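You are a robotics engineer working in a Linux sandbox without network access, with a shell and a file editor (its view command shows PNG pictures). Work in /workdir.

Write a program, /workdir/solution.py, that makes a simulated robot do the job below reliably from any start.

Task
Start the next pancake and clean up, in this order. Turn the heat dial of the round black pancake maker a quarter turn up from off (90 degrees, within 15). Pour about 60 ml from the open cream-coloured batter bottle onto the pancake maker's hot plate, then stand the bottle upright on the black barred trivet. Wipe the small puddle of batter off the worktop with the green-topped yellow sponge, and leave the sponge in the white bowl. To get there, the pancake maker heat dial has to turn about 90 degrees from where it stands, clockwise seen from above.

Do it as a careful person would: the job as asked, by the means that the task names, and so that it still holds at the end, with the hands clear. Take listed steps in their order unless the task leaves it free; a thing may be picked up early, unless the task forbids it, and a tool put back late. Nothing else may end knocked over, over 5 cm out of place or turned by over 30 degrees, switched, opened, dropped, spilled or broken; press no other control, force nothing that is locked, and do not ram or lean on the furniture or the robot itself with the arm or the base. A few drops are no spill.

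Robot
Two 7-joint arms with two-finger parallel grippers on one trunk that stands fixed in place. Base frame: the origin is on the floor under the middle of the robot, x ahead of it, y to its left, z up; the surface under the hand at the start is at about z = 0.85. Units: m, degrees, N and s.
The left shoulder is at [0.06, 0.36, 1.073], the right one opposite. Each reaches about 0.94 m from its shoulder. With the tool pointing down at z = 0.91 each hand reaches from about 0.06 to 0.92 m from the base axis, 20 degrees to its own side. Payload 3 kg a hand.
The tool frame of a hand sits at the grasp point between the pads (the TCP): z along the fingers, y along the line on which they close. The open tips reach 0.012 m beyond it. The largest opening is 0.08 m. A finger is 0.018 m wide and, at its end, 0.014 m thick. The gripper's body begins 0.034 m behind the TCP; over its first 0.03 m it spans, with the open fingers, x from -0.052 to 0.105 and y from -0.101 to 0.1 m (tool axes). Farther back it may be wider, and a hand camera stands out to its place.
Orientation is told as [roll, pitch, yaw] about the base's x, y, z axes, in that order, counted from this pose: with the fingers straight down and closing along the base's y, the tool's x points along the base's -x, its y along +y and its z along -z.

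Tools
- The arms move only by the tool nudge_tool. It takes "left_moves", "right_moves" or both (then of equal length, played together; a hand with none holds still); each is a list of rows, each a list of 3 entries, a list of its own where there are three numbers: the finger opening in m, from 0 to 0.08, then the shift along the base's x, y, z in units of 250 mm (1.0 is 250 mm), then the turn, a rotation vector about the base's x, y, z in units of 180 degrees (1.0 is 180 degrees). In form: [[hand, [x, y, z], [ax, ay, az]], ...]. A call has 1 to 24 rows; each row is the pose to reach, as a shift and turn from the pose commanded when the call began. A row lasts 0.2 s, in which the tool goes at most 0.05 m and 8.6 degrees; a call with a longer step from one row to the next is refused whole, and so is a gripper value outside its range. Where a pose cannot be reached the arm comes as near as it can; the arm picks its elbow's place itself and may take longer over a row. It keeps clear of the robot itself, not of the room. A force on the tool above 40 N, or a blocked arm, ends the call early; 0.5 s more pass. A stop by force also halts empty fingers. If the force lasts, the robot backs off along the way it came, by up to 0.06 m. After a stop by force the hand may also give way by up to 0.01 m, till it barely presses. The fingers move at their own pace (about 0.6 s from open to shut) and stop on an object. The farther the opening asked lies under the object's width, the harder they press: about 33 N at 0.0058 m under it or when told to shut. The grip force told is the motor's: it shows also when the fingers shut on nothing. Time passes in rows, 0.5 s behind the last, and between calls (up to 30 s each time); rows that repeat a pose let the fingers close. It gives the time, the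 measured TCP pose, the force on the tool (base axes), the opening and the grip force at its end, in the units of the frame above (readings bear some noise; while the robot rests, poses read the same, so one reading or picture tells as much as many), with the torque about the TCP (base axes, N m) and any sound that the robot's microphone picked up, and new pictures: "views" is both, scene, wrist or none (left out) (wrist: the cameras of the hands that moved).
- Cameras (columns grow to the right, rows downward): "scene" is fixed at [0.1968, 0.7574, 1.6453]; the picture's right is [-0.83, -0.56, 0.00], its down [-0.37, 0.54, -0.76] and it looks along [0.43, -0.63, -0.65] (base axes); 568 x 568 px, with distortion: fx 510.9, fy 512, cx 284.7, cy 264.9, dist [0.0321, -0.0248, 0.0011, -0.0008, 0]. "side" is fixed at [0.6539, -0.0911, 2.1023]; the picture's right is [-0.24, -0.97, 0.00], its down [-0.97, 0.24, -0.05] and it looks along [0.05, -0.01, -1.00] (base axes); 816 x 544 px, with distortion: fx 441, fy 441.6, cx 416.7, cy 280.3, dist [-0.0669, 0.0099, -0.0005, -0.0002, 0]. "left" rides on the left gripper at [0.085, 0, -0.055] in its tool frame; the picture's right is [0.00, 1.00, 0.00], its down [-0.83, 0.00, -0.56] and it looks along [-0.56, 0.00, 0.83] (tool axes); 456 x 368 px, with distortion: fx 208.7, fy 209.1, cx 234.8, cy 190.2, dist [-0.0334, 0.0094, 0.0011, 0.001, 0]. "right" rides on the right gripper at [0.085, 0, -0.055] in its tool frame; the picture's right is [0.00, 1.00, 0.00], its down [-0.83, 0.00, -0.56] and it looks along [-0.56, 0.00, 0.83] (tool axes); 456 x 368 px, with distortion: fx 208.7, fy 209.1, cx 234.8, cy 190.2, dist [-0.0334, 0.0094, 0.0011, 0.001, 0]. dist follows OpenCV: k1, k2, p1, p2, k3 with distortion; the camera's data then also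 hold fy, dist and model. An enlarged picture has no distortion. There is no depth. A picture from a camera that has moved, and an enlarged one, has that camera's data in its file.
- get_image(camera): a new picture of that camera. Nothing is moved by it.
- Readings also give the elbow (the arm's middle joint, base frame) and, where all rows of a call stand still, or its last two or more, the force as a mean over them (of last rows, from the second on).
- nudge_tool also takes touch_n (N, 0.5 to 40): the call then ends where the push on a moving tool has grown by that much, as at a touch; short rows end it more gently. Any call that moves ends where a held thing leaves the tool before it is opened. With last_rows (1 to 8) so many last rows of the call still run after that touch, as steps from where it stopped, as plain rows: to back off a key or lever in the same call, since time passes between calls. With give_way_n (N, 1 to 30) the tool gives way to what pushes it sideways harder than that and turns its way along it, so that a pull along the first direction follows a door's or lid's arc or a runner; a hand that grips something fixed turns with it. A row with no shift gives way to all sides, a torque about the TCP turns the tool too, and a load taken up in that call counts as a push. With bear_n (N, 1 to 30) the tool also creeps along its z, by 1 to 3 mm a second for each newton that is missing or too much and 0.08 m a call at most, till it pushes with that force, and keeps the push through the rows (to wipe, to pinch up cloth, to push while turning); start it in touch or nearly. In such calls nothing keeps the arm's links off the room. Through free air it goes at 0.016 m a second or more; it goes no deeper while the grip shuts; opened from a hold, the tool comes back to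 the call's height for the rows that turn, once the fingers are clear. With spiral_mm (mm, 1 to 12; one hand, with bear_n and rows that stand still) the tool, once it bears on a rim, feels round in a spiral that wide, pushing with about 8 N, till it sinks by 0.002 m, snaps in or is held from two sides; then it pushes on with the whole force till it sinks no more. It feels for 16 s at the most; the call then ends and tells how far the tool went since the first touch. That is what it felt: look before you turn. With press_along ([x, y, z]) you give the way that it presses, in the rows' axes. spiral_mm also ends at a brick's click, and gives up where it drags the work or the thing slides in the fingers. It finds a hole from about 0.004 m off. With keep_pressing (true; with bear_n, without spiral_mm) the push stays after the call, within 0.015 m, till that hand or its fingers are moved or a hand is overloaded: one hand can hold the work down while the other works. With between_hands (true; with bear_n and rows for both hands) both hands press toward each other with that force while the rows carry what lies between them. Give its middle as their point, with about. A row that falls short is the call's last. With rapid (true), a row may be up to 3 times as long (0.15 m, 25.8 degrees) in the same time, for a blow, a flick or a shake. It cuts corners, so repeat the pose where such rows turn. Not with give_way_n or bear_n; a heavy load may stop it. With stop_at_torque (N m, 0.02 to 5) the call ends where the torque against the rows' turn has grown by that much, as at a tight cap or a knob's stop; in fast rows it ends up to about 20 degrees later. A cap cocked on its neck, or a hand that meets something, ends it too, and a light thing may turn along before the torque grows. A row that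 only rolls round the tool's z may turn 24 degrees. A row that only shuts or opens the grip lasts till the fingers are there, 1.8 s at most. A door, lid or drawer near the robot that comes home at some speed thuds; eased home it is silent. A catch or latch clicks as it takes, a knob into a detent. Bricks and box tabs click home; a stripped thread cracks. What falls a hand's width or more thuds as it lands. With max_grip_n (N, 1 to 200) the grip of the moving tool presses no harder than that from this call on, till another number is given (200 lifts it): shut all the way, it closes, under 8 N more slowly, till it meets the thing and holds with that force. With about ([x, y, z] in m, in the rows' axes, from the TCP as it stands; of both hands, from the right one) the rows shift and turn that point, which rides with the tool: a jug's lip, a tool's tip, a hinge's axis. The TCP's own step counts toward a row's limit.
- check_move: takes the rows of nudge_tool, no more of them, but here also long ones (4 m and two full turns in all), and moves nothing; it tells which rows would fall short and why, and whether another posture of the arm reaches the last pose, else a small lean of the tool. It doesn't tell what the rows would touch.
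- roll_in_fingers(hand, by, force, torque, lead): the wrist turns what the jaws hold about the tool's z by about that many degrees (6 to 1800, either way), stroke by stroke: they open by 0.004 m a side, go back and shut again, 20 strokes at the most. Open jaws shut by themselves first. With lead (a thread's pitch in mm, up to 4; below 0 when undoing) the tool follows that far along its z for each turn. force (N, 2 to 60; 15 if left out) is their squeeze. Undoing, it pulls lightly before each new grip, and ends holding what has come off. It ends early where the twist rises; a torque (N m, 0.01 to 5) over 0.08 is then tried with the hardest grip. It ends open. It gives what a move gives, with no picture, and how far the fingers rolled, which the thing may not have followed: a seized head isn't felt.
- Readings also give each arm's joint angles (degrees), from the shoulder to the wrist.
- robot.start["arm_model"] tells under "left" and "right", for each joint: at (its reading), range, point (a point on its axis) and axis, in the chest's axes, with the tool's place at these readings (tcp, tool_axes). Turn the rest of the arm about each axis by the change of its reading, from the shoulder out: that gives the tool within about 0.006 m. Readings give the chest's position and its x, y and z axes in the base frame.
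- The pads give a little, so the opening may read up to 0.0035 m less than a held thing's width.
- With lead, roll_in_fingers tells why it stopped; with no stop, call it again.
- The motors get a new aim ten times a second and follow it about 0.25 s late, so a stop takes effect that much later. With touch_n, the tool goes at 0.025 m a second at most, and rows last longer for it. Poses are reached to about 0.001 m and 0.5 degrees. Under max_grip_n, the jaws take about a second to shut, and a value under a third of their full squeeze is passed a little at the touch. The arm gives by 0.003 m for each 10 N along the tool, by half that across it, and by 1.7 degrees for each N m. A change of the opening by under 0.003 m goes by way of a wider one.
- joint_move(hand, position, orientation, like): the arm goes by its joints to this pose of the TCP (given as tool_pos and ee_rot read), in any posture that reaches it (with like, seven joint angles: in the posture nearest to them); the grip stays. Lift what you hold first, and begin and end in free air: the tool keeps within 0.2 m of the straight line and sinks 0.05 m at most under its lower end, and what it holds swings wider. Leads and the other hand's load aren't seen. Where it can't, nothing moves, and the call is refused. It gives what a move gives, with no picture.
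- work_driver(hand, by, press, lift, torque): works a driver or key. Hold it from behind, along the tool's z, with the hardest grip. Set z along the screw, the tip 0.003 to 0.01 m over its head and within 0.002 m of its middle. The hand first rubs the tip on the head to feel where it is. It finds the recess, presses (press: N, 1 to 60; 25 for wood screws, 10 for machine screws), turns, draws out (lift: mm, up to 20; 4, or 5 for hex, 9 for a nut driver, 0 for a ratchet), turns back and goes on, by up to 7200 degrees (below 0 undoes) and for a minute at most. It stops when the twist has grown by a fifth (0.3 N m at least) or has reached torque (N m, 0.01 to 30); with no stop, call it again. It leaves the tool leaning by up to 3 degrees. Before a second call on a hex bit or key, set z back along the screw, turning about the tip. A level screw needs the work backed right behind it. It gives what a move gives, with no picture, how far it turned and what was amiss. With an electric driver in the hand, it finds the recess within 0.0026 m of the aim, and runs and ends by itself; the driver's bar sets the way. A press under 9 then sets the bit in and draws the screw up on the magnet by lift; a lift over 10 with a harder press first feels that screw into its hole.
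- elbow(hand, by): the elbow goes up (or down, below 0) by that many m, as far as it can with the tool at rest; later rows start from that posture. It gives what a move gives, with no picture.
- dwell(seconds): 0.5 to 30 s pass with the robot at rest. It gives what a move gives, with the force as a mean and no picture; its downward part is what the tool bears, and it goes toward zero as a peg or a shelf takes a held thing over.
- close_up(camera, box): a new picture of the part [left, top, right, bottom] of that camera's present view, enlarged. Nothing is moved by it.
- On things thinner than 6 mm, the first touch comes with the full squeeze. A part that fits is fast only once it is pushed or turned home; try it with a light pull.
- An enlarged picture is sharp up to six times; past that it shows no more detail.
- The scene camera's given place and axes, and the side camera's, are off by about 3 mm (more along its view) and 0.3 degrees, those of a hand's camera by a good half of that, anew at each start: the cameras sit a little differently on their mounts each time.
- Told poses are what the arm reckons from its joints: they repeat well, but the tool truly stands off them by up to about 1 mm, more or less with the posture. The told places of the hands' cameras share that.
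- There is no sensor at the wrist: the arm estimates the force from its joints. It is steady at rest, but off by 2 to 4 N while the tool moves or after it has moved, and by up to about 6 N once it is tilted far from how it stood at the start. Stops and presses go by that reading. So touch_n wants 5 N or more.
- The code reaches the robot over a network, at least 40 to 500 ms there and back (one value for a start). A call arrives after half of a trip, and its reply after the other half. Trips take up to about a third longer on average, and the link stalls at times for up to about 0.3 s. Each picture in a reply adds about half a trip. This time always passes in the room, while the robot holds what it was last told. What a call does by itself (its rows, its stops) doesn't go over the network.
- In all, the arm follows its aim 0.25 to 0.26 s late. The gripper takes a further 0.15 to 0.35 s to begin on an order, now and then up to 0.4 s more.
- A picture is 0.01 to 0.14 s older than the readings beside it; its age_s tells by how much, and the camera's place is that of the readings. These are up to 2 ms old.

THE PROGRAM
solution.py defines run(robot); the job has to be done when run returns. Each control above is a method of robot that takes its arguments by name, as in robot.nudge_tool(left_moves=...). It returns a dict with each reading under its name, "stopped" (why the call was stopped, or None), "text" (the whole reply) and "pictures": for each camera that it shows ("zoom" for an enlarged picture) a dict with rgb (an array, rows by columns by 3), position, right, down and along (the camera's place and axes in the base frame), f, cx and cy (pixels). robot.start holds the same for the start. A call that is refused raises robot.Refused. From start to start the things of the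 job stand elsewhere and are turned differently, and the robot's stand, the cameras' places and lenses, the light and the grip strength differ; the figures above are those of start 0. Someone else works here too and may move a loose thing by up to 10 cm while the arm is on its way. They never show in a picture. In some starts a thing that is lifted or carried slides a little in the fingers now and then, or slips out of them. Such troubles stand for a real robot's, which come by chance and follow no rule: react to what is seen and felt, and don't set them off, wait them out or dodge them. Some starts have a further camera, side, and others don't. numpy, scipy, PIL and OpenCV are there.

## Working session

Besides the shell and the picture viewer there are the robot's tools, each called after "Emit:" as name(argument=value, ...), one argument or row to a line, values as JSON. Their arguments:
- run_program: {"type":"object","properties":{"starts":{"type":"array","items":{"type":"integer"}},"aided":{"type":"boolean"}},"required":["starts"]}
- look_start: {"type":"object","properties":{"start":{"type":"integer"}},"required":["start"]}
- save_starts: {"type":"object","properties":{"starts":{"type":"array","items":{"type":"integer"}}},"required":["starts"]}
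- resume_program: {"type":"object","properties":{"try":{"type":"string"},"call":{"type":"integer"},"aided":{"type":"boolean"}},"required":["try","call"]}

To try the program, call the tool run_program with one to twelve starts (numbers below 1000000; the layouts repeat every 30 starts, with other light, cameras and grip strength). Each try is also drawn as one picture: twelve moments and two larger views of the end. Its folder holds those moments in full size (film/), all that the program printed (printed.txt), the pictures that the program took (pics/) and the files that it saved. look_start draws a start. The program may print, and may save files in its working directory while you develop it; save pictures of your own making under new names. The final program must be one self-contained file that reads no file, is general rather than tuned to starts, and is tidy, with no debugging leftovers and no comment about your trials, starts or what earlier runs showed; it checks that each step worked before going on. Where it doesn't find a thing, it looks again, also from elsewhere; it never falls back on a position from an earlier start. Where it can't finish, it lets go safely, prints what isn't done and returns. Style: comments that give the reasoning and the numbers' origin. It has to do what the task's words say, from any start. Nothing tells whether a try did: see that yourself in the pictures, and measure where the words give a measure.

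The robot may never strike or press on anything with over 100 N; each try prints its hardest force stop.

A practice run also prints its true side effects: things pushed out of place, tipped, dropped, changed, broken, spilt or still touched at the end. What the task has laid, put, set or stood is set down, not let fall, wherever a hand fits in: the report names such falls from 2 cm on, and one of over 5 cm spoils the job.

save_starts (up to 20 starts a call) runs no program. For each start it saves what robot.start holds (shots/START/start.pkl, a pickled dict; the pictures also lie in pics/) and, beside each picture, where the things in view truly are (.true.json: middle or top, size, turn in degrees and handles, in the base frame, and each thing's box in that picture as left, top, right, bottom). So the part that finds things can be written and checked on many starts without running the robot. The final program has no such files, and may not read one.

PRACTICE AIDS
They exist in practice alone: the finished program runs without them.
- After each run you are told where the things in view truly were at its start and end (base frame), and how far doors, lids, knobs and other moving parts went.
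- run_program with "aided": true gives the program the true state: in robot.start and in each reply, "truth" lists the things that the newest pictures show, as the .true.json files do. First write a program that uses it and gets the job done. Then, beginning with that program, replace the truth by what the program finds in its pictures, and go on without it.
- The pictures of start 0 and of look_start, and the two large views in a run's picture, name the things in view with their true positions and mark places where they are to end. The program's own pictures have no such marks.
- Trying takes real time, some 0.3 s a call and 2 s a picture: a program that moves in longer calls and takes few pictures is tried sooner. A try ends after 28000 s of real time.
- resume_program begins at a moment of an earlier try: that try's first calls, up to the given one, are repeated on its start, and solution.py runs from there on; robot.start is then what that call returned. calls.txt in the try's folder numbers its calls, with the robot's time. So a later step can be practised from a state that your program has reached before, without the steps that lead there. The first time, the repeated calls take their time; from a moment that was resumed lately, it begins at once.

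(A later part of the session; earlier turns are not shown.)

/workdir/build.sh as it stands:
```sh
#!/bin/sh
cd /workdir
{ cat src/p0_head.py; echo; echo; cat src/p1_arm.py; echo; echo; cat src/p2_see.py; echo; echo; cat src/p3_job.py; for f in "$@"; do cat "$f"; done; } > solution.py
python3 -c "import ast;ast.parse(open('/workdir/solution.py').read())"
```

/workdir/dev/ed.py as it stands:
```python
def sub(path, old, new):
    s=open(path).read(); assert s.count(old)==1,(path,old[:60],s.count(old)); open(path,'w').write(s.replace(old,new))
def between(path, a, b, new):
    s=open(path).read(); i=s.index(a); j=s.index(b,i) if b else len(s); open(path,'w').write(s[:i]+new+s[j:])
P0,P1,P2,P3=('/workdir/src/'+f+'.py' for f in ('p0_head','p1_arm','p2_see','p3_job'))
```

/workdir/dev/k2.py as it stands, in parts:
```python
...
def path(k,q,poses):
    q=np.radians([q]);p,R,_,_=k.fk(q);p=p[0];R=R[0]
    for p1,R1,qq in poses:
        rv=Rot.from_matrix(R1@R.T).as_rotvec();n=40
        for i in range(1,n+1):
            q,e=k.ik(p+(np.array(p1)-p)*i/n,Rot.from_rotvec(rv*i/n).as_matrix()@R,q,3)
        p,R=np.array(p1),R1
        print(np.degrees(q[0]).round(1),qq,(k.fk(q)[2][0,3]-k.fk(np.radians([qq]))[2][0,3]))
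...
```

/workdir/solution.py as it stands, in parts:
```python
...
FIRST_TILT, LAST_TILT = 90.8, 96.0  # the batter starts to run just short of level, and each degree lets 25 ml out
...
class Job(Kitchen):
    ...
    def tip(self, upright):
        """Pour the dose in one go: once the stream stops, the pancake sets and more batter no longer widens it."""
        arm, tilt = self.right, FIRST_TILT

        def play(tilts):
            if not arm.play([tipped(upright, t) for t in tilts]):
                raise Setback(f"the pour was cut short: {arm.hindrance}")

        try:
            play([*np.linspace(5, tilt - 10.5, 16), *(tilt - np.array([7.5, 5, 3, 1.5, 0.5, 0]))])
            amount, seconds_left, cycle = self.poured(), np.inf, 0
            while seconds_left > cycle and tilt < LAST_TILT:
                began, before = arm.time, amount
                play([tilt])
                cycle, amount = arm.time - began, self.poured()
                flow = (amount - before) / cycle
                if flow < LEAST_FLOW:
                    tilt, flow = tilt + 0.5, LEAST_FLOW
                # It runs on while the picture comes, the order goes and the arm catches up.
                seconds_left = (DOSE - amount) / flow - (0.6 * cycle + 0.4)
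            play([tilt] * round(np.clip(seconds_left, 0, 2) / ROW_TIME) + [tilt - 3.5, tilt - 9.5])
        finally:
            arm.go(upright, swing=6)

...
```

```bash
cd /workdir && cat /tmp/pl.py; python3 /tmp/pl.py 028 031 038 040 | cut -c1-260
```

```text
import re,sys,glob
R=[]
for r in sys.argv[1:]:
  for f in sorted(glob.glob(f'/workdir/runs/{r}_*/trace.txt')):
    L=open(f).read().splitlines(); out=[]; t=0; on=False
    for l in L:
        if m:=re.match(r' +t([\d.]+) (\w) .*/([\d.]+)',l): t=float(m[1]); o=float(m[3])
        elif 'view' in l: on='poured' in l
        elif l.startswith('    batter') and on: out.append((t,float(l.split()[1])*.32,o))
        elif l.startswith('>> About'): break
    if out: R.append((out[-1][1],f.split('/')[3].replace('start',''),round(out[2][0]-out[1][0],1),round((out[0][2]-out[-1][2])*1000,1),' '.join(f'{a:.0f}' for _,a,_ in out[1:])))
for r in sorted(R): print(*r[1:],sep=' | ')
031_76 | 1.5 | 2.5 | 10 28 53
038_620015 | 1.6 | 0.3 | 12 35 54
040_720003 | 1.4 | 0.0 | 11 30 54
031_75 | 1.3 | 0.0 | 10 29 54
040_780021 | 1.4 | 0.0 | 12 30 55
040_740019 | 1.3 | 0.2 | 9 29 55
038_75 | 1.2 | 0.0 | 9 27 56
031_77 | 2.0 | 0.3 | 13 36 56
040_790044 | 1.3 | 0.0 | 11 31 56
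031_79 | 1.4 | 0.1 | 12 32 56
031_71 | 1.9 | 0.2 | 13 35 57
031_72 | 1.1 | 0.0 | 10 29 57
040_830039 | 1.1 | 0.2 | 9 25 38 57
040_760035 | 1.5 | 0.0 | 11 32 57
038_650028 | 1.3 | 0.2 | 11 31 57
040_810027 | 1.3 | 2.1 | 10 29 58
038_700016 | 1.7 | 0.2 | 14 37 58
031_73 | 1.3 | 0.2 | 10 31 58
028_67 | 1.1 | 0.1 | 9 28 58
031_69 | 1.2 | 0.0 | 9 27 39 58
040_730026 | 1.6 | 0.0 | 13 34 58
028_65 | 1.2 | 0.1 | 10 30 59
038_630016 | 1.0 | 0.3 | 8 24 35 45 59
028_63 | 1.5 | 0.2 | 13 34 59
040_770028 | 0.9 | 4.7 | 7 22 32 42 60
028_54 | 0.9 | 0.0 | 8 24 37 60
031_70 | 1.3 | 0.0 | 11 30 61
038_670019 | 1.2 | 0.3 | 9 26 37 61
038_680006 | 1.3 | 1.4 | 8 25 36 44 61
028_57 | 1.0 | 0.1 | 10 27 40 61
038_63 | 1.6 | 0.2 | 14 38 61
040_710010 | 1.8 | 0.0 | 14 38 62
040_820048 | 1.4 | 0.0 | 11 32 63
038_640007 | 1.1 | 0.2 | 9 24 37 63
028_64 | 1.8 | 0.0 | 13 36 63
028_55 | 1.0 | 0.0 | 9 25 35 45 64
031_68 | 0.9 | 0.0 | 7 21 33 42 48 64
028_61 | 1.1 | 0.0 | 8 23 35 44 51 65
031_74 | 1.0 | 0.0 | 7 21 32 41 48 66
038_660019 | 1.2 | 0.0 | 9 23 34 40 54 66
038_610004 | 1.1 | 0.3 | 8 22 33 42 49 67
038_460117 | 0.9 | 0.1 | 7 23 33 41 49 67
028_58 | 1.0 | 0.0 | 9 24 36 45 67
028_59 | 2.0 | 0.0 | 16 43 68
028_62 | 1.1 | 0.2 | 9 24 36 45 51 71
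028_66 | 1.0 | 0.3 | 7 20 28 37 43 49 72
031_78 | 1.7 | 0.3 | 14 37 74
040_750012 | 1.2 | 1.1 | 7 23 35 45 76
```

```bash
cd /workdir && grep -n "DOSE\|LEAST_FLOW\|POOL_DEPTH\|FIRST_TILT" src/p0_head.py && python3 - <<'E'
import sys; sys.path.insert(0,'dev')
from ed import *
sub(P3, "            while seconds_left > cycle and tilt < LAST_TILT:\n", "            # The pool spreads with a lag, so the last stretch is timed from the flow rather than watched.\n            while seconds_left > max(cycle, 1.3) and tilt < LAST_TILT:\n")
E
./build.sh && wc -l solution.py && awk 'length>120' solution.py | wc -l && grep -n "open(\|imwrite\|\.save\|trace\|truth" solution.py; sed -n 1,120p solution.py; tail -140 solution.py
```

```text
1199 solution.py
0
"""Start the next pancake and clean up.

The left hand turns the heat dial and serves as a movable eye. The right hand
pours, stands the bottle on the trivet, wipes the puddle up and leaves the
sponge in the bowl. Things are found by their known shape and colour, looked
for again just before they are touched, and every step is checked by sight or
by feel. Units are metres, degrees, newtons and millilitres, in the base frame.
"""
from collections import namedtuple
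from contextlib import suppress
from itertools import product

import cv2
import numpy as np
from scipy import ndimage
from scipy.spatial.transform import Rotation

# Sizes of the things themselves; tops are heights above the floor.
WORKTOP, HOT_PLATE_TOP, TRIVET_TOP, BOWL_TOP = 0.85, 0.916, 0.868, 0.918
DIAL_FROM_MIDDLE, DIAL_HEIGHT, DIAL_LEAN, KNOB_HEIGHT = 0.181, 0.888, 23.4, 0.014
SPONGE_LENGTH, SPONGE_WIDTH, SPONGE_THICKNESS = 0.09, 0.06, 0.032
BOTTLE_RADIUS, BOTTLE_HEIGHT, LABEL_TOP = 0.042, 0.212, 0.143
# Points on the bottle's body, shoulder and neck: radius, height over the foot, change of radius with height.
BOTTLE_PROFILE = np.array([(BOTTLE_RADIUS, h, 0) for h in np.linspace(0.02, 0.148, 9)]
                          + [(0.0413, 0.157, -0.11), (0.039, 0.168, -0.37), (0.0365, 0.175, -0.37),
                             (0.033, 0.1812, -0.89), (0.029, 0.1857, -0.89)]
                          + [(0.02, h, 0) for h in (0.197, 0.203, 0.209)])

OPEN, SHUT, ROW_TIME = 0.08, 0.0, 0.2
UP = np.array([0.0, 0.0, 1.0])
# The hand camera's place in the tool frame, and the angle of its view to the fingers.
CAMERA_PLACE, CAMERA_SLANT = np.array([0.085, 0.0, -0.055]), 34.0


class Setback(Exception):
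    """A step did not go as it should; the message says what was seen or felt."""


# ---------------------------------------------------------------- geometry

Pose = namedtuple("Pose", "place axes")  # the columns of axes are the tool's x, y and z


def unit(v):
    return v / np.linalg.norm(v, axis=-1, keepdims=True)


def heading(degrees):
    """Level unit vector(s) at that angle from the base's x."""
    a = np.radians(degrees)
    return np.stack([np.cos(a), np.sin(a), np.zeros_like(a)], axis=-1)


def bearing(v):
    return np.degrees(np.arctan2(v[1], v[0]))


def turn(axis, degrees):
    return Rotation.from_rotvec(np.radians(degrees) * np.asarray(axis, float)).as_matrix()


def at_height(point, z):
    return np.array([point[0], point[1], z])


def apart(a, b):
    """Distance of two points as seen from above."""
    return float(np.hypot(a[0] - b[0], a[1] - b[1]))


def tool_axes(roll, pitch, yaw):
    """Tool axes for an orientation as the robot tells it."""
    return Rotation.from_euler("xyz", [roll, pitch, yaw], degrees=True).as_matrix() @ np.diag([-1.0, 1.0, -1.0])


def pointing(fingers, camera_side):
    """Tool axes from two unit vectors at right angles: along the fingers and toward the camera."""
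    return np.column_stack([camera_side, np.cross(fingers, camera_side), fingers])


def shifted(pose, by):
    return Pose(pose.place + by, pose.axes)


def backed(pose, distance):
    return shifted(pose, -distance * pose.axes[:, 2])


def between(a, b, share):
    spin = Rotation.from_matrix(b.axes @ np.swapaxes(a.axes, -1, -2)).as_rotvec()
    return Pose(a.place + share * (b.place - a.place), Rotation.from_rotvec(share * spin).as_matrix() @ a.axes)


def steps_needed(a, b, metres, degrees):
    angle = np.degrees(Rotation.from_matrix(b.axes @ np.swapaxes(a.axes, -1, -2)).magnitude())
    length = np.linalg.norm(b.place - a.place, axis=-1)
    return max(1, int(np.ceil(max(np.max(length) / metres, np.max(angle) / degrees))))


def raised(pose, z):
    return Pose(at_height(pose.place, max(z, pose.place[2])), pose.axes)


def turned(pose, point, axis, degrees):
    spin = turn(axis, degrees)
    return Pose(point + spin @ (pose.place - point), spin @ pose.axes)


def viewpoint(target, distance, slant, yaw, high=0.0):
    """Pose from which the hand camera sees the target so many degrees high in its picture.

    The line of sight slants from straight down toward yaw.
    """
    axes = tool_axes(0, CAMERA_SLANT - slant - high, yaw)
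    sight = np.sin(np.radians(slant)) * heading(yaw) - np.cos(np.radians(slant)) * UP
    return Pose(target - distance * sight - axes @ CAMERA_PLACE, axes)


# ---------------------------------------------------------------- the arms

        arm, middle = self.right, patch.mean(0)
        ways, endings = list(range(-150, 181, 30)), []
        for yaw in ways:
            endings.append([])
            for ahead, lane in ((heading(yaw + 90), 0.008), (heading(yaw - 90), -0.008)):
                extent = (patch - middle) @ ahead
                start, end = (Pose(middle + lane * heading(yaw) + d * ahead + SPONGE_GRIP * UP, self.sponge_axes(yaw))
                              for d in (extent.min() - SPONGE_WIDTH / 2, extent.max() + 0.015))
                endings[-1] += [shifted(start, 0.06 * UP), start, end]
        strokes = endings[self.travel(arm, endings, 1e-5 * np.abs(ways))]
        for start, end in (strokes[1:3], strokes[4:6]):
            arm.move(shifted(start, 0.02 * UP), shifted(start, 0.004 * UP), pace=0.015)
            for poses in ([start] * 4, [between(start, end, share) for share in np.linspace(0, 1, 14)]):
                # The hand finds its own height by bearing down, so the rows keep to the one that it has.
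                arm.play([Pose(at_height(p.place, arm.aim.place[2]), p.axes) for p in poses], bear_n=7)
                arm.aim = arm.pose
                self.check_hold()
            arm.move(shifted(arm.aim, 0.025 * UP), pace=0.015)
            arm.aim = arm.pose
        arm.move(shifted(arm.aim, 0.04 * UP))

    def wipe(self):
        if self.puddle is None:
            self.park(self.right)
            self.puddle = self.find_puddle()
        if self.held != "sponge":
            self.take_sponge()
        for _ in range(4):
            patch = self.batter_on_worktop(self.puddle, 0.33, (self.puddle, 0.1))
            if len(patch) == 0:
                print("The puddle is wiped up.")
                return
            self.stroke_over(patch)
        raise Setback("batter stays on the worktop")

    def leave_sponge(self):
        arm = self.right
        if self.held != "sponge":
            if self.may_stay(self.sponge_in_bowl()):
                return
            self.take_sponge()
        self.find("bowl", arm, 0.38)

        # A far bowl is only reached with the hand leaning; the sponge's lower end then meets it sooner.
        def release(lean, yaw):
            place = at_height(self.places["bowl"], SPONGE_IN_BOWL + SPONGE_GRIP + 0.002 + 0.0005 * lean)
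            return Pose(place, turn(heading(yaw - 90), lean) @ self.sponge_axes(yaw))

        ways = list(product((0, 10, 20, 30, 40), range(-60, 61, 20)))
        endings = [[shifted(release(*way), 0.11 * UP), release(*way)] for way in ways]
        way = ways[self.travel(arm, endings, np.abs(ways) @ [1e-4, 1e-5])]
        self.check_hold()
        self.check_place("bowl", self.look("right"))
        arm.move(shifted(release(*way), 0.05 * UP), pace=0.025)
        arm.go(release(*way), pace=0.005, touch_n=7)
        self.let_go(SPONGE_OPENING)
        del self.places["sponge"]
        arm.move(shifted(release(*way), 0.11 * UP), pace=0.015)
        if not self.sponge_in_bowl():
            raise Setback("the sponge is not in the bowl")
        print("The sponge lies in the bowl.")

    def sponge_in_bowl(self):
        """Whether the sponge's colours, half as much as its top at least, centre on the bowl."""
        view = self.find("bowl", self.right, 0.4)
        points = grid((self.places["bowl"], 0.12), 0.002, SPONGE_IN_BOWL + SPONGE_THICKNESS)
        seen = points[sponge_green_or_yellow(view.tone(points))]
        return (len(seen) * 0.002 ** 2 > SPONGE_LENGTH * SPONGE_WIDTH / 2
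                and apart(seen.mean(0), self.places["bowl"]) < 0.04)

    # ---- setbacks

    def may_stay(self, in_place):
        """Whether a thing needs no more handling. If it has fallen into place, one try is made to set it down anew."""
        fell, self.fallen = self.fallen, False
        return in_place and not fell

    def put_back(self):
        """Return what the hand holds to where it was taken from."""
        if self.held == "bottle":
            self.set_bottle_down(self.carry_bottle_over(self.bottle_home))
        elif self.held == "sponge":
            self.travel(self.right, [[shifted(self.taken_at, 0.06 * UP)]])
            self.right.go(self.taken_at, pace=0.005, touch_n=7)
            self.let_go(OPEN)
            self.draw_back(self.right)

    def draw_back(self, arm):
        if arm.aim.place[2] < CARRY_HEIGHT:
            arm.go(backed(arm.aim, 0.025), pace=0.01)
        if not len(arm.load):
            arm.grip = OPEN
        self.park(arm)

    def open_empty_hand(self):
        """What has slipped out has fallen just past the finger tips, so they back away from it."""
        arm, lost = self.right, self.held
        self.let_go(OPEN)
        if lost:
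            self.fallen = True
            self.places[lost] = at_height(backed(arm.pose, -0.03).place, self.places[lost][2])
            arm.go(backed(arm.aim, 0.06), pace=0.01)

    def recover(self):
        """After a setback, the bottle is put down, empty hands open, and the arms draw back as far as they can."""
        if self.held == "bottle" and self.holding():
            with suppress(Setback, self.robot.Refused):
                self.put_back()
        if not self.holding():
            self.open_empty_hand()
        self.left.set_grip(max(self.left.grip, DIAL_OPENING))
        for arm in [self.left] if self.held == "bottle" else [self.left, self.right]:
            with suppress(Setback, self.robot.Refused):
                self.draw_back(arm)

    def attempt(self, step):
        """Try a step till it works; from the fourth try on with other routes, grips and viewpoints."""
        for failed in range(TRIES):
            self.variety = 0.003 if failed >= 3 else 0.0
            try:
                step()
                return True
            except (Setback, self.robot.Refused) as setback:
                print(f"Setback: {setback}.")
                self.recover()
        return False


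def run(robot):
    job = Job(robot)
    steps = [(job.take_stock, "finding the things"), (job.turn_dial, "turning the heat dial"),
             (job.pour, "pouring the batter"), (job.stand_bottle, "standing the bottle on the trivet"),
             (job.wipe, "wiping up the puddle"), (job.leave_sponge, "leaving the sponge in the bowl")]
    while steps and job.attempt(steps[0][0]):
        steps.pop(0)
    job.attempt(job.put_back)
    undone = [name for _, name in steps]
    if job.amount and abs(job.amount - DOSE) > DOSE / 3:
        undone.append("pouring the right amount")
    print("Not done: " + ", ".join(undone) + "." if undone else "The job is done.")
```

```bash
cd /workdir && cp solution.py dev/final_041.py && md5sum solution.py
```

```text
83fff8f320db21983f2f8b183e1a89e9  solution.py
```

Emit:
run_program(
  starts=[910021,920013,930005,940027,950019,960011,970033,980025,990017,150019,160041,170033],
)

```text
start 910021: the program ran to its end; ended at 255 s after 167 calls; force stops 0; side effects: none; picture: runs/041_start910021/film.png
truly, at the start (base frame, m): pancake maker heat dial middle [0.506, 0.392, 0.894], turned to 0.0 degrees (shut 0.0, open 180.0); batter bottle middle [0.403, -0.02, 0.956], turned -77.0 degrees; pancake maker middle [0.659, 0.345, 0.883], turned 163.0 degrees; trivet middle [0.434, -0.347, 0.859], turned 176.0 degrees; sponge middle [0.784, -0.237, 0.866]; cereal bowl middle [0.766, -0.441, 0.884], turned 74.0 degrees; pancake middle [0.756, -0.05, 0.86]; dinner plate middle [0.755, -0.05, 0.861], turned 180.0 degrees
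truly, at the end (base frame, m): pancake maker heat dial middle [0.506, 0.392, 0.894], turned to 91.2 degrees (shut 0.0, open 180.0); batter bottle middle [0.434, -0.349, 0.974], turned -112.0 degrees; pancake maker middle [0.659, 0.345, 0.883], turned 163.0 degrees; trivet middle [0.434, -0.347, 0.859], turned 176.0 degrees; sponge middle [0.765, -0.441, 0.89]; cereal bowl middle [0.766, -0.441, 0.884], turned 74.0 degrees; grey turner middle [0.895, -0.6, 0.879], turned 180.0 degrees
truly, parts that move: pancake maker heat dial turns from 0 (shut) to 180 (open) degrees: 0 at the start, 0 to 91.2 on the way, 91.2 at the end; second tool unit drawer slides from 0 (shut) to 475 (open) mm: 0 at the start, 0 to 0 on the way, 0 at the end
The heat dial stands at 92 degrees.
About 55 ml of batter are on the hot plate.
The bottle stands on the trivet.
The puddle is wiped up.
The sponge lies in the bowl.
The job is done.

start 920013: the program ran to its end; ended at 241 s after 159 calls; force stops 0; side effects: none; picture: runs/041_start920013/film.png
truly, at the start (base frame, m): pancake maker heat dial middle [0.556, 0.391, 0.894], turned to 0.0 degrees (shut 0.0, open 180.0); batter bottle middle [0.448, 0.054, 0.956], turned 75.0 degrees; pancake maker middle [0.709, 0.345, 0.883], turned 163.0 degrees; trivet middle [0.504, -0.346, 0.859], turned -128.0 degrees; sponge middle [0.64, -0.15, 0.866]; cereal bowl middle [0.905, -0.316, 0.884], turned 140.0 degrees
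truly, at the end (base frame, m): pancake maker heat dial middle [0.556, 0.391, 0.894], turned to 89.3 degrees (shut 0.0, open 180.0); batter bottle middle [0.501, -0.346, 0.974], turned 53.0 degrees; pancake maker middle [0.709, 0.345, 0.883], turned 163.0 degrees; trivet middle [0.504, -0.346, 0.859], turned -128.0 degrees; sponge middle [0.911, -0.312, 0.892]; cereal bowl middle [0.905, -0.316, 0.884], turned 140.0 degrees; pancake middle [0.806, -0.05, 0.86]; dinner plate middle [0.805, -0.05, 0.861], turned 180.0 degrees; grey turner middle [0.945, -0.6, 0.879], turned 180.0 degrees
truly, parts that move: pancake maker heat dial turns from 0 (shut) to 180 (open) degrees: 0 at the start, 0 to 89.3 on the way, 89.3 at the end
The heat dial stands at 89 degrees.
About 63 ml of batter are on the hot plate.
The bottle stands on the trivet.
The puddle is wiped up.
The sponge lies in the bowl.
The job is done.

start 930005: the program ran to its end; ended at 287 s after 215 calls; force stops 0; side effects: none; picture: runs/041_start930005/film.png
truly, at the start (base frame, m): pancake maker heat dial middle [0.556, 0.342, 0.894], turned to 0.0 degrees (shut 0.0, open 180.0); batter bottle middle [0.477, -0.008, 0.956], turned 9.0 degrees; pancake maker middle [0.709, 0.295, 0.883], turned 163.0 degrees; trivet middle [0.486, -0.385, 0.859], turned -27.0 degrees; sponge middle [0.64, -0.2, 0.866]; cereal bowl middle [0.898, -0.426, 0.884], turned 149.0 degrees
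truly, at the end (base frame, m): pancake maker heat dial middle [0.556, 0.342, 0.894], turned to 89.8 degrees (shut 0.0, open 180.0); batter bottle middle [0.485, -0.386, 0.974], turned -22.0 degrees; pancake maker middle [0.709, 0.295, 0.883], turned 163.0 degrees; trivet middle [0.486, -0.385, 0.859], turned -27.0 degrees; sponge middle [0.904, -0.431, 0.892]; cereal bowl middle [0.898, -0.426, 0.884], turned 149.0 degrees; grey turner middle [0.945, -0.65, 0.879], turned 180.0 degrees; pancake middle [0.806, -0.1, 0.86]; dinner plate middle [0.805, -0.1, 0.861], turned -180.0 degrees
truly, parts that move: pancake maker heat dial turns from 0 (shut) to 180 (open) degrees: 0 at the start, 0 to 89.8 on the way, 89.8 at the end; second tool unit drawer slides from 0 (shut) to 475 (open) mm: 0 at the start, 0 to 0 on the way, 0 at the end
The heat dial stands at 89 degrees.
Setback: the bottle has slid down between the fingers.
About 58 ml of batter are on the hot plate.
The bottle stands on the trivet.
The puddle is wiped up.
The sponge lies in the bowl.
The job is done.

start 940027: the program ran to its end; ended at 249 s after 175 calls; force stops 0; side effects: none; picture: runs/041_start940027/film.png
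truly, at the start (base frame, m): pancake maker heat dial middle [0.556, 0.342, 0.894], turned to 0.0 degrees (shut 0.0, open 180.0); batter bottle middle [0.441, 0.002, 0.956], turned -36.0 degrees; pancake maker middle [0.709, 0.295, 0.883], turned 163.0 degrees; trivet middle [0.513, -0.412, 0.859], turned -131.0 degrees; sponge middle [0.497, -0.219, 0.866]; cereal bowl middle [0.896, -0.342, 0.884], turned 100.0 degrees
truly, at the end (base frame, m): pancake maker heat dial middle [0.556, 0.342, 0.894], turned to 88.9 degrees (shut 0.0, open 180.0); batter bottle middle [0.516, -0.411, 0.974], turned -50.0 degrees; pancake maker middle [0.709, 0.295, 0.883], turned 163.0 degrees; trivet middle [0.513, -0.412, 0.859], turned -131.0 degrees; sponge middle [0.902, -0.346, 0.892]; cereal bowl middle [0.896, -0.342, 0.884], turned 100.0 degrees; pancake middle [0.806, -0.1, 0.86]; dinner plate middle [0.805, -0.1, 0.861], turned 180.0 degrees
truly, parts that move: pancake maker heat dial turns from 0 (shut) to 180 (open) degrees: 0 at the start, 0 to 89.3 on the way, 88.9 at the end
The heat dial stands at 88 degrees.
About 60 ml of batter are on the hot plate.
The bottle stands on the trivet.
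The puddle is wiped up.
The sponge lies in the bowl.
The job is done.

start 950019: the program ran to its end; ended at 220 s after 159 calls; force stops 0; side effects: none; picture: runs/041_start950019/film.png
truly, at the start (base frame, m): pancake maker heat dial middle [0.556, 0.342, 0.894], turned to 0.0 degrees (shut 0.0, open 180.0); batter bottle middle [0.472, 0.009, 0.956], turned 134.0 degrees; pancake maker middle [0.709, 0.295, 0.883], turned 163.0 degrees; trivet middle [0.507, -0.45, 0.859], turned 105.0 degrees; sponge middle [0.504, -0.238, 0.866]; cereal bowl middle [0.908, -0.429, 0.884], turned 82.0 degrees
truly, at the end (base frame, m): pancake maker heat dial middle [0.556, 0.342, 0.894], turned to 89.2 degrees (shut 0.0, open 180.0); batter bottle middle [0.509, -0.451, 0.974], turned 109.0 degrees; pancake maker middle [0.709, 0.295, 0.883], turned 163.0 degrees; trivet middle [0.507, -0.45, 0.859], turned 105.0 degrees; sponge middle [0.917, -0.43, 0.893]; cereal bowl middle [0.908, -0.429, 0.884], turned 82.0 degrees; grey turner middle [0.945, -0.65, 0.879], turned 180.0 degrees; pancake middle [0.806, -0.1, 0.86]; dinner plate middle [0.805, -0.1, 0.861], turned 180.0 degrees
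truly, parts that move: pancake maker heat dial turns from 0 (shut) to 180 (open) degrees: 0 at the start, 0 to 89.3 on the way, 89.2 at the end
The heat dial stands at 88 degrees.
About 66 ml of batter are on the hot plate.
The bottle stands on the trivet.
The puddle is wiped up.
The sponge lies in the bowl.
The job is done.

start 960011: the program ran to its end; ended at 280 s after 160 calls; force stops 0; side effects: none; picture: runs/041_start960011/film.png
truly, at the start (base frame, m): pancake maker heat dial middle [0.606, 0.342, 0.894], turned to 0.0 degrees (shut 0.0, open 180.0); batter bottle middle [0.522, -0.029, 0.956], turned 9.0 degrees; pancake maker middle [0.759, 0.295, 0.883], turned 163.0 degrees; trivet middle [0.585, -0.484, 0.859], turned -94.0 degrees; sponge middle [0.603, -0.259, 0.866]; cereal bowl middle [0.93, -0.419, 0.884], turned -151.0 degrees
truly, at the end (base frame, m): pancake maker heat dial middle [0.606, 0.342, 0.894], turned to 89.1 degrees (shut 0.0, open 180.0); batter bottle middle [0.585, -0.484, 0.974], turned 1.0 degrees; pancake maker middle [0.759, 0.295, 0.883], turned 163.0 degrees; trivet middle [0.585, -0.484, 0.859], turned -94.0 degrees; sponge middle [0.938, -0.426, 0.893]; cereal bowl middle [0.93, -0.419, 0.884], turned -151.0 degrees; pancake middle [0.856, -0.1, 0.86]; dinner plate middle [0.855, -0.1, 0.861], turned 180.0 degrees; grey turner middle [0.995, -0.65, 0.879], turned 180.0 degrees
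truly, parts that move: pancake maker heat dial turns from 0 (shut) to 180 (open) degrees: 0 at the start, 0 to 89.1 on the way, 89.1 at the end
The heat dial stands at 89 degrees.
About 56 ml of batter are on the hot plate.
The bottle stands on the trivet.
The puddle is wiped up.
The sponge lies in the bowl.
The job is done.

start 970033: the program ran to its end; ended at 250 s after 166 calls; force stops 0; side effects: none; picture: runs/041_start970033/film.png
truly, at the start (base frame, m): pancake maker heat dial middle [0.456, 0.441, 0.894], turned to 0.0 degrees (shut 0.0, open 180.0); batter bottle middle [0.353, -0.119, 0.956], turned 39.0 degrees; pancake maker middle [0.609, 0.395, 0.883], turned 163.0 degrees; trivet middle [0.418, -0.335, 0.859], turned -32.0 degrees; sponge middle [0.54, -0.1, 0.866]; cereal bowl middle [0.765, -0.251, 0.884], turned -34.0 degrees; pancake middle [0.706, 0.0, 0.86]; bottle cap middle [0.88, 0.18, 0.859], turned 180.0 degrees; dinner plate middle [0.705, 0.0, 0.861], turned 180.0 degrees
truly, at the end (base frame, m): pancake maker heat dial middle [0.456, 0.441, 0.894], turned to 90.0 degrees (shut 0.0, open 180.0); batter bottle middle [0.414, -0.333, 0.974], turned 0.0 degrees; pancake maker middle [0.609, 0.395, 0.883], turned 163.0 degrees; trivet middle [0.418, -0.335, 0.859], turned -32.0 degrees; sponge middle [0.768, -0.253, 0.891]; cereal bowl middle [0.765, -0.251, 0.884], turned -34.0 degrees; pancake middle [0.706, 0.0, 0.86]; dinner plate middle [0.705, 0.0, 0.861], turned 180.0 degrees; grey turner middle [0.845, -0.55, 0.879], turned 180.0 degrees
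truly, parts that move: pancake maker heat dial turns from 0 (shut) to 180 (open) degrees: 0 at the start, 0 to 90 on the way, 90 at the end; top tool unit drawer slides from 0 (shut) to 475 (open) mm: 0 at the start, 0 to 0 on the way, 0 at the end
The heat dial stands at 90 degrees.
About 54 ml of batter are on the hot plate.
The bottle stands on the trivet.
The puddle is wiped up.
The sponge lies in the bowl.
The job is done.

start 980025: the program ran to its end; ended at 225 s after 159 calls; force stops 0; side effects: none; picture: runs/041_start980025/film.png
truly, at the start (base frame, m): pancake maker heat dial middle [0.556, 0.391, 0.894], turned to 0.0 degrees (shut 0.0, open 180.0); batter bottle middle [0.509, 0.048, 0.956], turned 80.0 degrees; pancake maker middle [0.709, 0.345, 0.883], turned 163.0 degrees; trivet middle [0.503, -0.324, 0.859], turned -167.0 degrees; sponge middle [0.64, -0.15, 0.866]; cereal bowl middle [0.789, -0.398, 0.884], turned -11.0 degrees
truly, at the end (base frame, m): pancake maker heat dial middle [0.556, 0.391, 0.894], turned to 89.0 degrees (shut 0.0, open 180.0); batter bottle middle [0.508, -0.326, 0.974], turned 81.0 degrees; pancake maker middle [0.709, 0.345, 0.883], turned 163.0 degrees; trivet middle [0.503, -0.324, 0.859], turned -167.0 degrees; sponge middle [0.792, -0.398, 0.891]; cereal bowl middle [0.789, -0.398, 0.884], turned -11.0 degrees; grey turner middle [0.945, -0.6, 0.879], turned 180.0 degrees
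truly, parts that move: pancake maker heat dial turns from 0 (shut) to 180 (open) degrees: 0 at the start, 0 to 89.1 on the way, 89 at the end
The heat dial stands at 88 degrees.
About 59 ml of batter are on the hot plate.
The bottle stands on the trivet.
The puddle is wiped up.
The sponge lies in the bowl.
The job is done.

start 990017: the program ran to its end; ended at 634 s after 358 calls; force stops 0; side effects: none; picture: runs/041_start990017/film.png
truly, at the start (base frame, m): pancake maker heat dial middle [0.506, 0.342, 0.894], turned to 0.0 degrees (shut 0.0, open 180.0); batter bottle middle [0.397, -0.045, 0.956], turned -43.0 degrees; pancake maker middle [0.659, 0.295, 0.883], turned 163.0 degrees; trivet middle [0.475, -0.356, 0.859], turned -9.0 degrees; sponge middle [0.59, -0.2, 0.866]; cereal bowl middle [0.68, -0.415, 0.884], turned 0.0 degrees
truly, at the end (base frame, m): pancake maker heat dial middle [0.506, 0.342, 0.894], turned to 90.4 degrees (shut 0.0, open 180.0); batter bottle middle [0.47, -0.352, 0.974], turned 40.0 degrees; pancake maker middle [0.659, 0.295, 0.883], turned 163.0 degrees; trivet middle [0.475, -0.356, 0.859], turned -9.0 degrees; sponge middle [0.68, -0.415, 0.89]; cereal bowl middle [0.68, -0.415, 0.884], turned 0.0 degrees; pancake middle [0.756, -0.1, 0.86]; dinner plate middle [0.755, -0.1, 0.861], turned -180.0 degrees
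truly, parts that move: pancake maker heat dial turns from 0 (shut) to 180 (open) degrees: 0 at the start, 0 to 90.4 on the way, 90.4 at the end
The heat dial stands at 90 degrees.
Setback: the bottle has slid toward the finger tips.
Setback: the bottle has slid toward the finger tips.
About 61 ml of batter are on the hot plate.
Setback: the bottle has slid toward the finger tips.
Setback: the bottle has slid toward the finger tips.
The bottle stands on the trivet.
The puddle is wiped up.
The sponge lies in the bowl.
The job is done.

start 150019: the program ran to its end; ended at 244 s after 169 calls; force stops 0; side effects: none; picture: runs/041_start150019/film.png
truly, at the start (base frame, m): pancake maker heat dial middle [0.556, 0.342, 0.894], turned to 0.0 degrees (shut 0.0, open 180.0); batter bottle middle [0.443, -0.135, 0.956], turned -119.0 degrees; pancake maker middle [0.709, 0.295, 0.883], turned 163.0 degrees; trivet middle [0.51, -0.3, 0.859], turned -180.0 degrees; sponge middle [0.64, -0.2, 0.866]; cereal bowl middle [0.732, -0.379, 0.884], turned -133.0 degrees
truly, at the end (base frame, m): pancake maker heat dial middle [0.555, 0.342, 0.894], turned to 89.4 degrees (shut 0.0, open 180.0); batter bottle middle [0.511, -0.299, 0.974], turned -87.0 degrees; pancake maker middle [0.709, 0.295, 0.883], turned 163.0 degrees; trivet middle [0.51, -0.3, 0.859], turned 180.0 degrees; sponge middle [0.736, -0.38, 0.891]; cereal bowl middle [0.732, -0.379, 0.884], turned -133.0 degrees; pancake middle [0.806, -0.1, 0.86]; dinner plate middle [0.805, -0.1, 0.861], turned -180.0 degrees
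truly, parts that move: pancake maker heat dial turns from 0 (shut) to 180 (open) degrees: 0 at the start, 0 to 89.5 on the way, 89.4 at the end
The heat dial stands at 89 degrees.
About 60 ml of batter are on the hot plate.
The bottle stands on the trivet.
The puddle is wiped up.
The sponge lies in the bowl.
The job is done.

start 160041: the program ran to its end; ended at 241 s after 159 calls; force stops 0; side effects: none; picture: runs/041_start160041/film.png
truly, at the start (base frame, m): pancake maker heat dial middle [0.506, 0.341, 0.894], turned to 0.0 degrees (shut 0.0, open 180.0); batter bottle middle [0.558, 0.006, 0.956], turned -99.0 degrees; pancake maker middle [0.659, 0.295, 0.883], turned 163.0 degrees; trivet middle [0.446, -0.373, 0.859], turned -111.0 degrees; sponge middle [0.59, -0.2, 0.866]; cereal bowl middle [0.767, -0.48, 0.884], turned 70.0 degrees
truly, at the end (base frame, m): pancake maker heat dial middle [0.506, 0.341, 0.894], turned to 89.9 degrees (shut 0.0, open 180.0); batter bottle middle [0.447, -0.374, 0.974], turned -120.0 degrees; pancake maker middle [0.659, 0.294, 0.883], turned 163.0 degrees; trivet middle [0.446, -0.373, 0.859], turned -111.0 degrees; sponge middle [0.768, -0.481, 0.89]; cereal bowl middle [0.767, -0.48, 0.884], turned 70.0 degrees; grey turner middle [0.895, -0.65, 0.879], turned 180.0 degrees
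truly, parts that move: pancake maker heat dial turns from 0 (shut) to 180 (open) degrees: 0 at the start, 0 to 89.9 on the way, 89.9 at the end
The heat dial stands at 89 degrees.
About 52 ml of batter are on the hot plate.
The bottle stands on the trivet.
The puddle is wiped up.
The sponge lies in the bowl.
The job is done.

start 170033: the program ran to its end; ended at 230 s after 154 calls; force stops 0; side effects: none; picture: runs/041_start170033/film.png
truly, at the start (base frame, m): pancake maker heat dial middle [0.606, 0.342, 0.894], turned to 0.0 degrees (shut 0.0, open 180.0); batter bottle middle [0.643, 0.011, 0.956], turned 145.0 degrees; pancake maker middle [0.759, 0.295, 0.883], turned 163.0 degrees; trivet middle [0.548, -0.439, 0.859], turned -7.0 degrees; sponge middle [0.69, -0.2, 0.866]; cereal bowl middle [0.851, -0.358, 0.884], turned -161.0 degrees; pancake middle [0.856, -0.1, 0.86]; dinner plate middle [0.855, -0.1, 0.861], turned -180.0 degrees
truly, at the end (base frame, m): pancake maker heat dial middle [0.606, 0.341, 0.894], turned to 88.9 degrees (shut 0.0, open 180.0); batter bottle middle [0.549, -0.441, 0.974], turned 136.0 degrees; pancake maker middle [0.759, 0.295, 0.883], turned 163.0 degrees; trivet middle [0.548, -0.439, 0.859], turned -7.0 degrees; sponge middle [0.856, -0.359, 0.891]; cereal bowl middle [0.851, -0.358, 0.884], turned -161.0 degrees; pancake middle [0.856, -0.1, 0.86]; dinner plate middle [0.855, -0.1, 0.861], turned -180.0 degrees
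truly, parts that move: pancake maker heat dial turns from 0 (shut) to 180 (open) degrees: 0 at the start, 0 to 89 on the way, 88.9 at the end
The heat dial stands at 88 degrees.
About 57 ml of batter are on the hot plate.
The bottle stands on the trivet.
The puddle is wiped up.
The sponge lies in the bowl.
The job is done.
```

```bash
cd /workdir && cat dev/mont.py && python3 dev/mont.py 041 && python3 -c "
from PIL import Image; print(Image.open('/tmp/mont_041.png').size, Image.open('runs/041_start990017/film.png').size)"; ls runs/041_start990017 runs/041_start990017/film; grep -il "thud" runs/041_*/*.txt; md5sum solution.py
```

```text
import sys, glob, os
from PIL import Image, ImageDraw
run = sys.argv[1]
ds = sorted(glob.glob(f'runs/{run}_start*'))
W, H = 304, 245
out = Image.new('RGB', (W * 6, H * ((len(ds) + 1) // 2)))
for i, d in enumerate(ds):
    r = sorted(glob.glob(d + '/pics/*_right.png'))
    l = sorted(glob.glob(d + '/pics/*_left.png'))
    for j, p in enumerate([l[-1], r[-5], r[-4]]):
        im = Image.open(p).convert('RGB').resize((W, H), Image.LANCZOS)
        ImageDraw.Draw(im).text((3, 3), d.split('start')[1] + ' ' + os.path.basename(p), fill=(255, 0, 0))
        out.paste(im, ((i % 2 * 3 + j) * W, i // 2 * H))
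out.save(f'/tmp/mont_{run}.png')
(1824, 1470) (1280, 1000)
runs/041_start990017:
calls.txt
film
film.png
pics
printed.txt
solution.py

runs/041_start990017/film:
00_0s.png
01_25s.png
02_48s.png
03_89s.png
04_116s.png
05_150s.png
06_192s.png
07_246s.png
08_308s.png
09_428s.png
10_514s.png
11_634s.png
83fff8f320db21983f2f8b183e1a89e9  solution.py
```

View /tmp/mont_041.png

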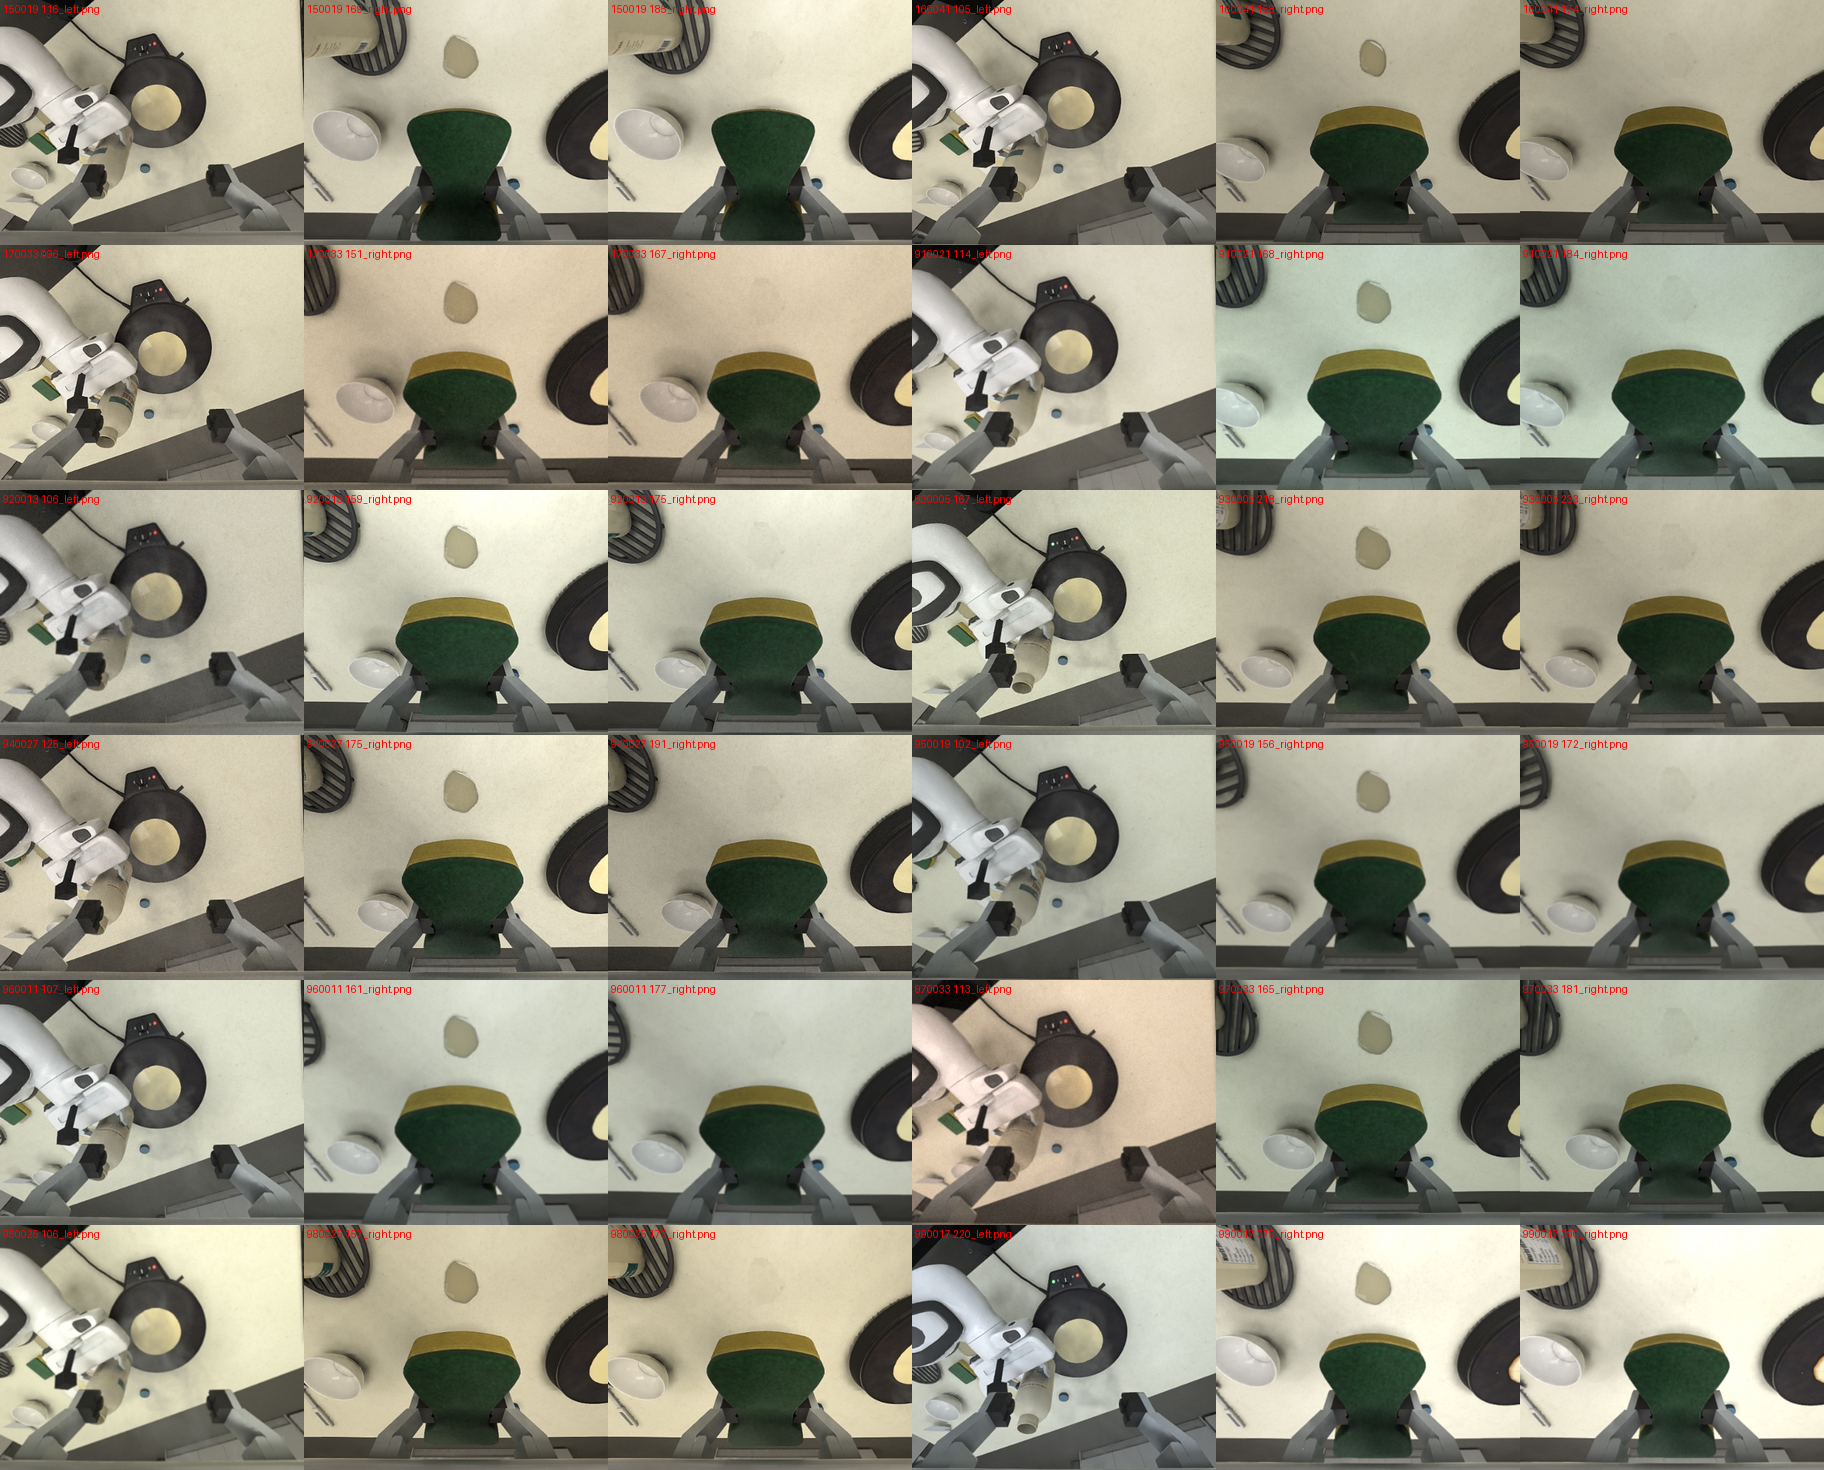

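View /workdir/runs/041_start990017/film.png

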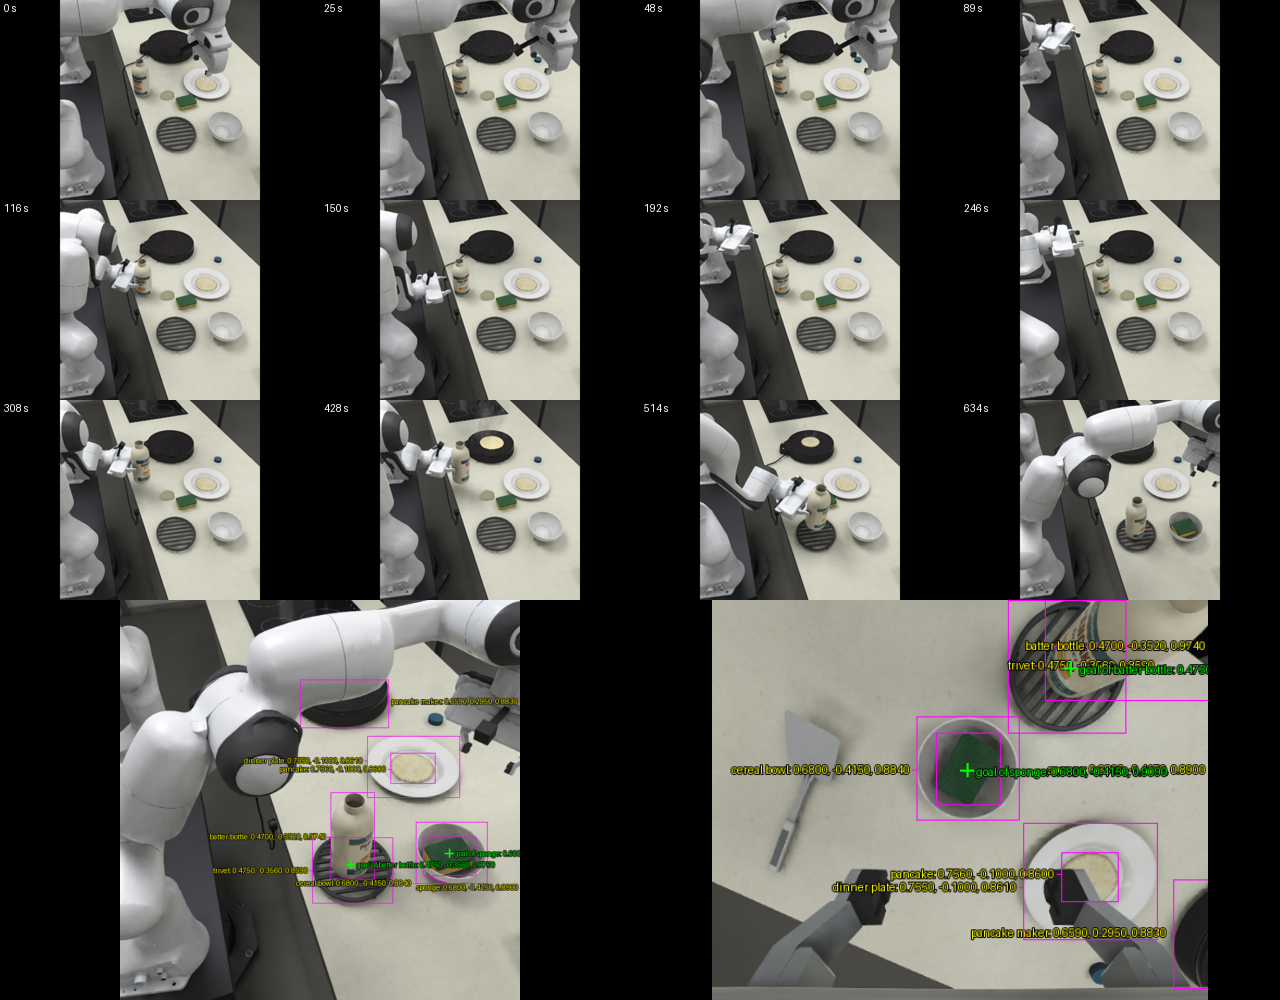

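```bash
cd /workdir && python3 - <<'E'
from PIL import Image, ImageDraw
import glob
out=Image.new('RGB',(1600,800))
ps=['runs/041_start990017/film/09_428s.png','runs/041_start990017/film/10_514s.png']
ps+=[sorted(glob.glob('runs/041_start990017/pics/*_right.png'))[-4]]
ps+=[sorted(glob.glob('runs/041_start990017/pics/*_right.png'))[-6]]
for s in (930005,960011,910021,950019):
    ps+=[sorted(glob.glob(f'runs/041_start{s}/film/*.png'))[-2]]
for i,p in enumerate(ps):
    im=Image.open(p).convert('RGB')
    if 'film' in p:
        w=im.size[0]; im=im.crop((int(.3*w),0,int(.8*w),int(.5*w)))
    im=im.resize((400,400),Image.LANCZOS); ImageDraw.Draw(im).text((3,3),p[14:],fill=(255,0,0))
    out.paste(im,(i%4*400,i//4*400))
out.save('/tmp/brown_041.png')
E
grep -n "dwell" runs/041_start990017/calls.txt | cut -c1-120
```

```text
184:184 332.7 s dwell
```

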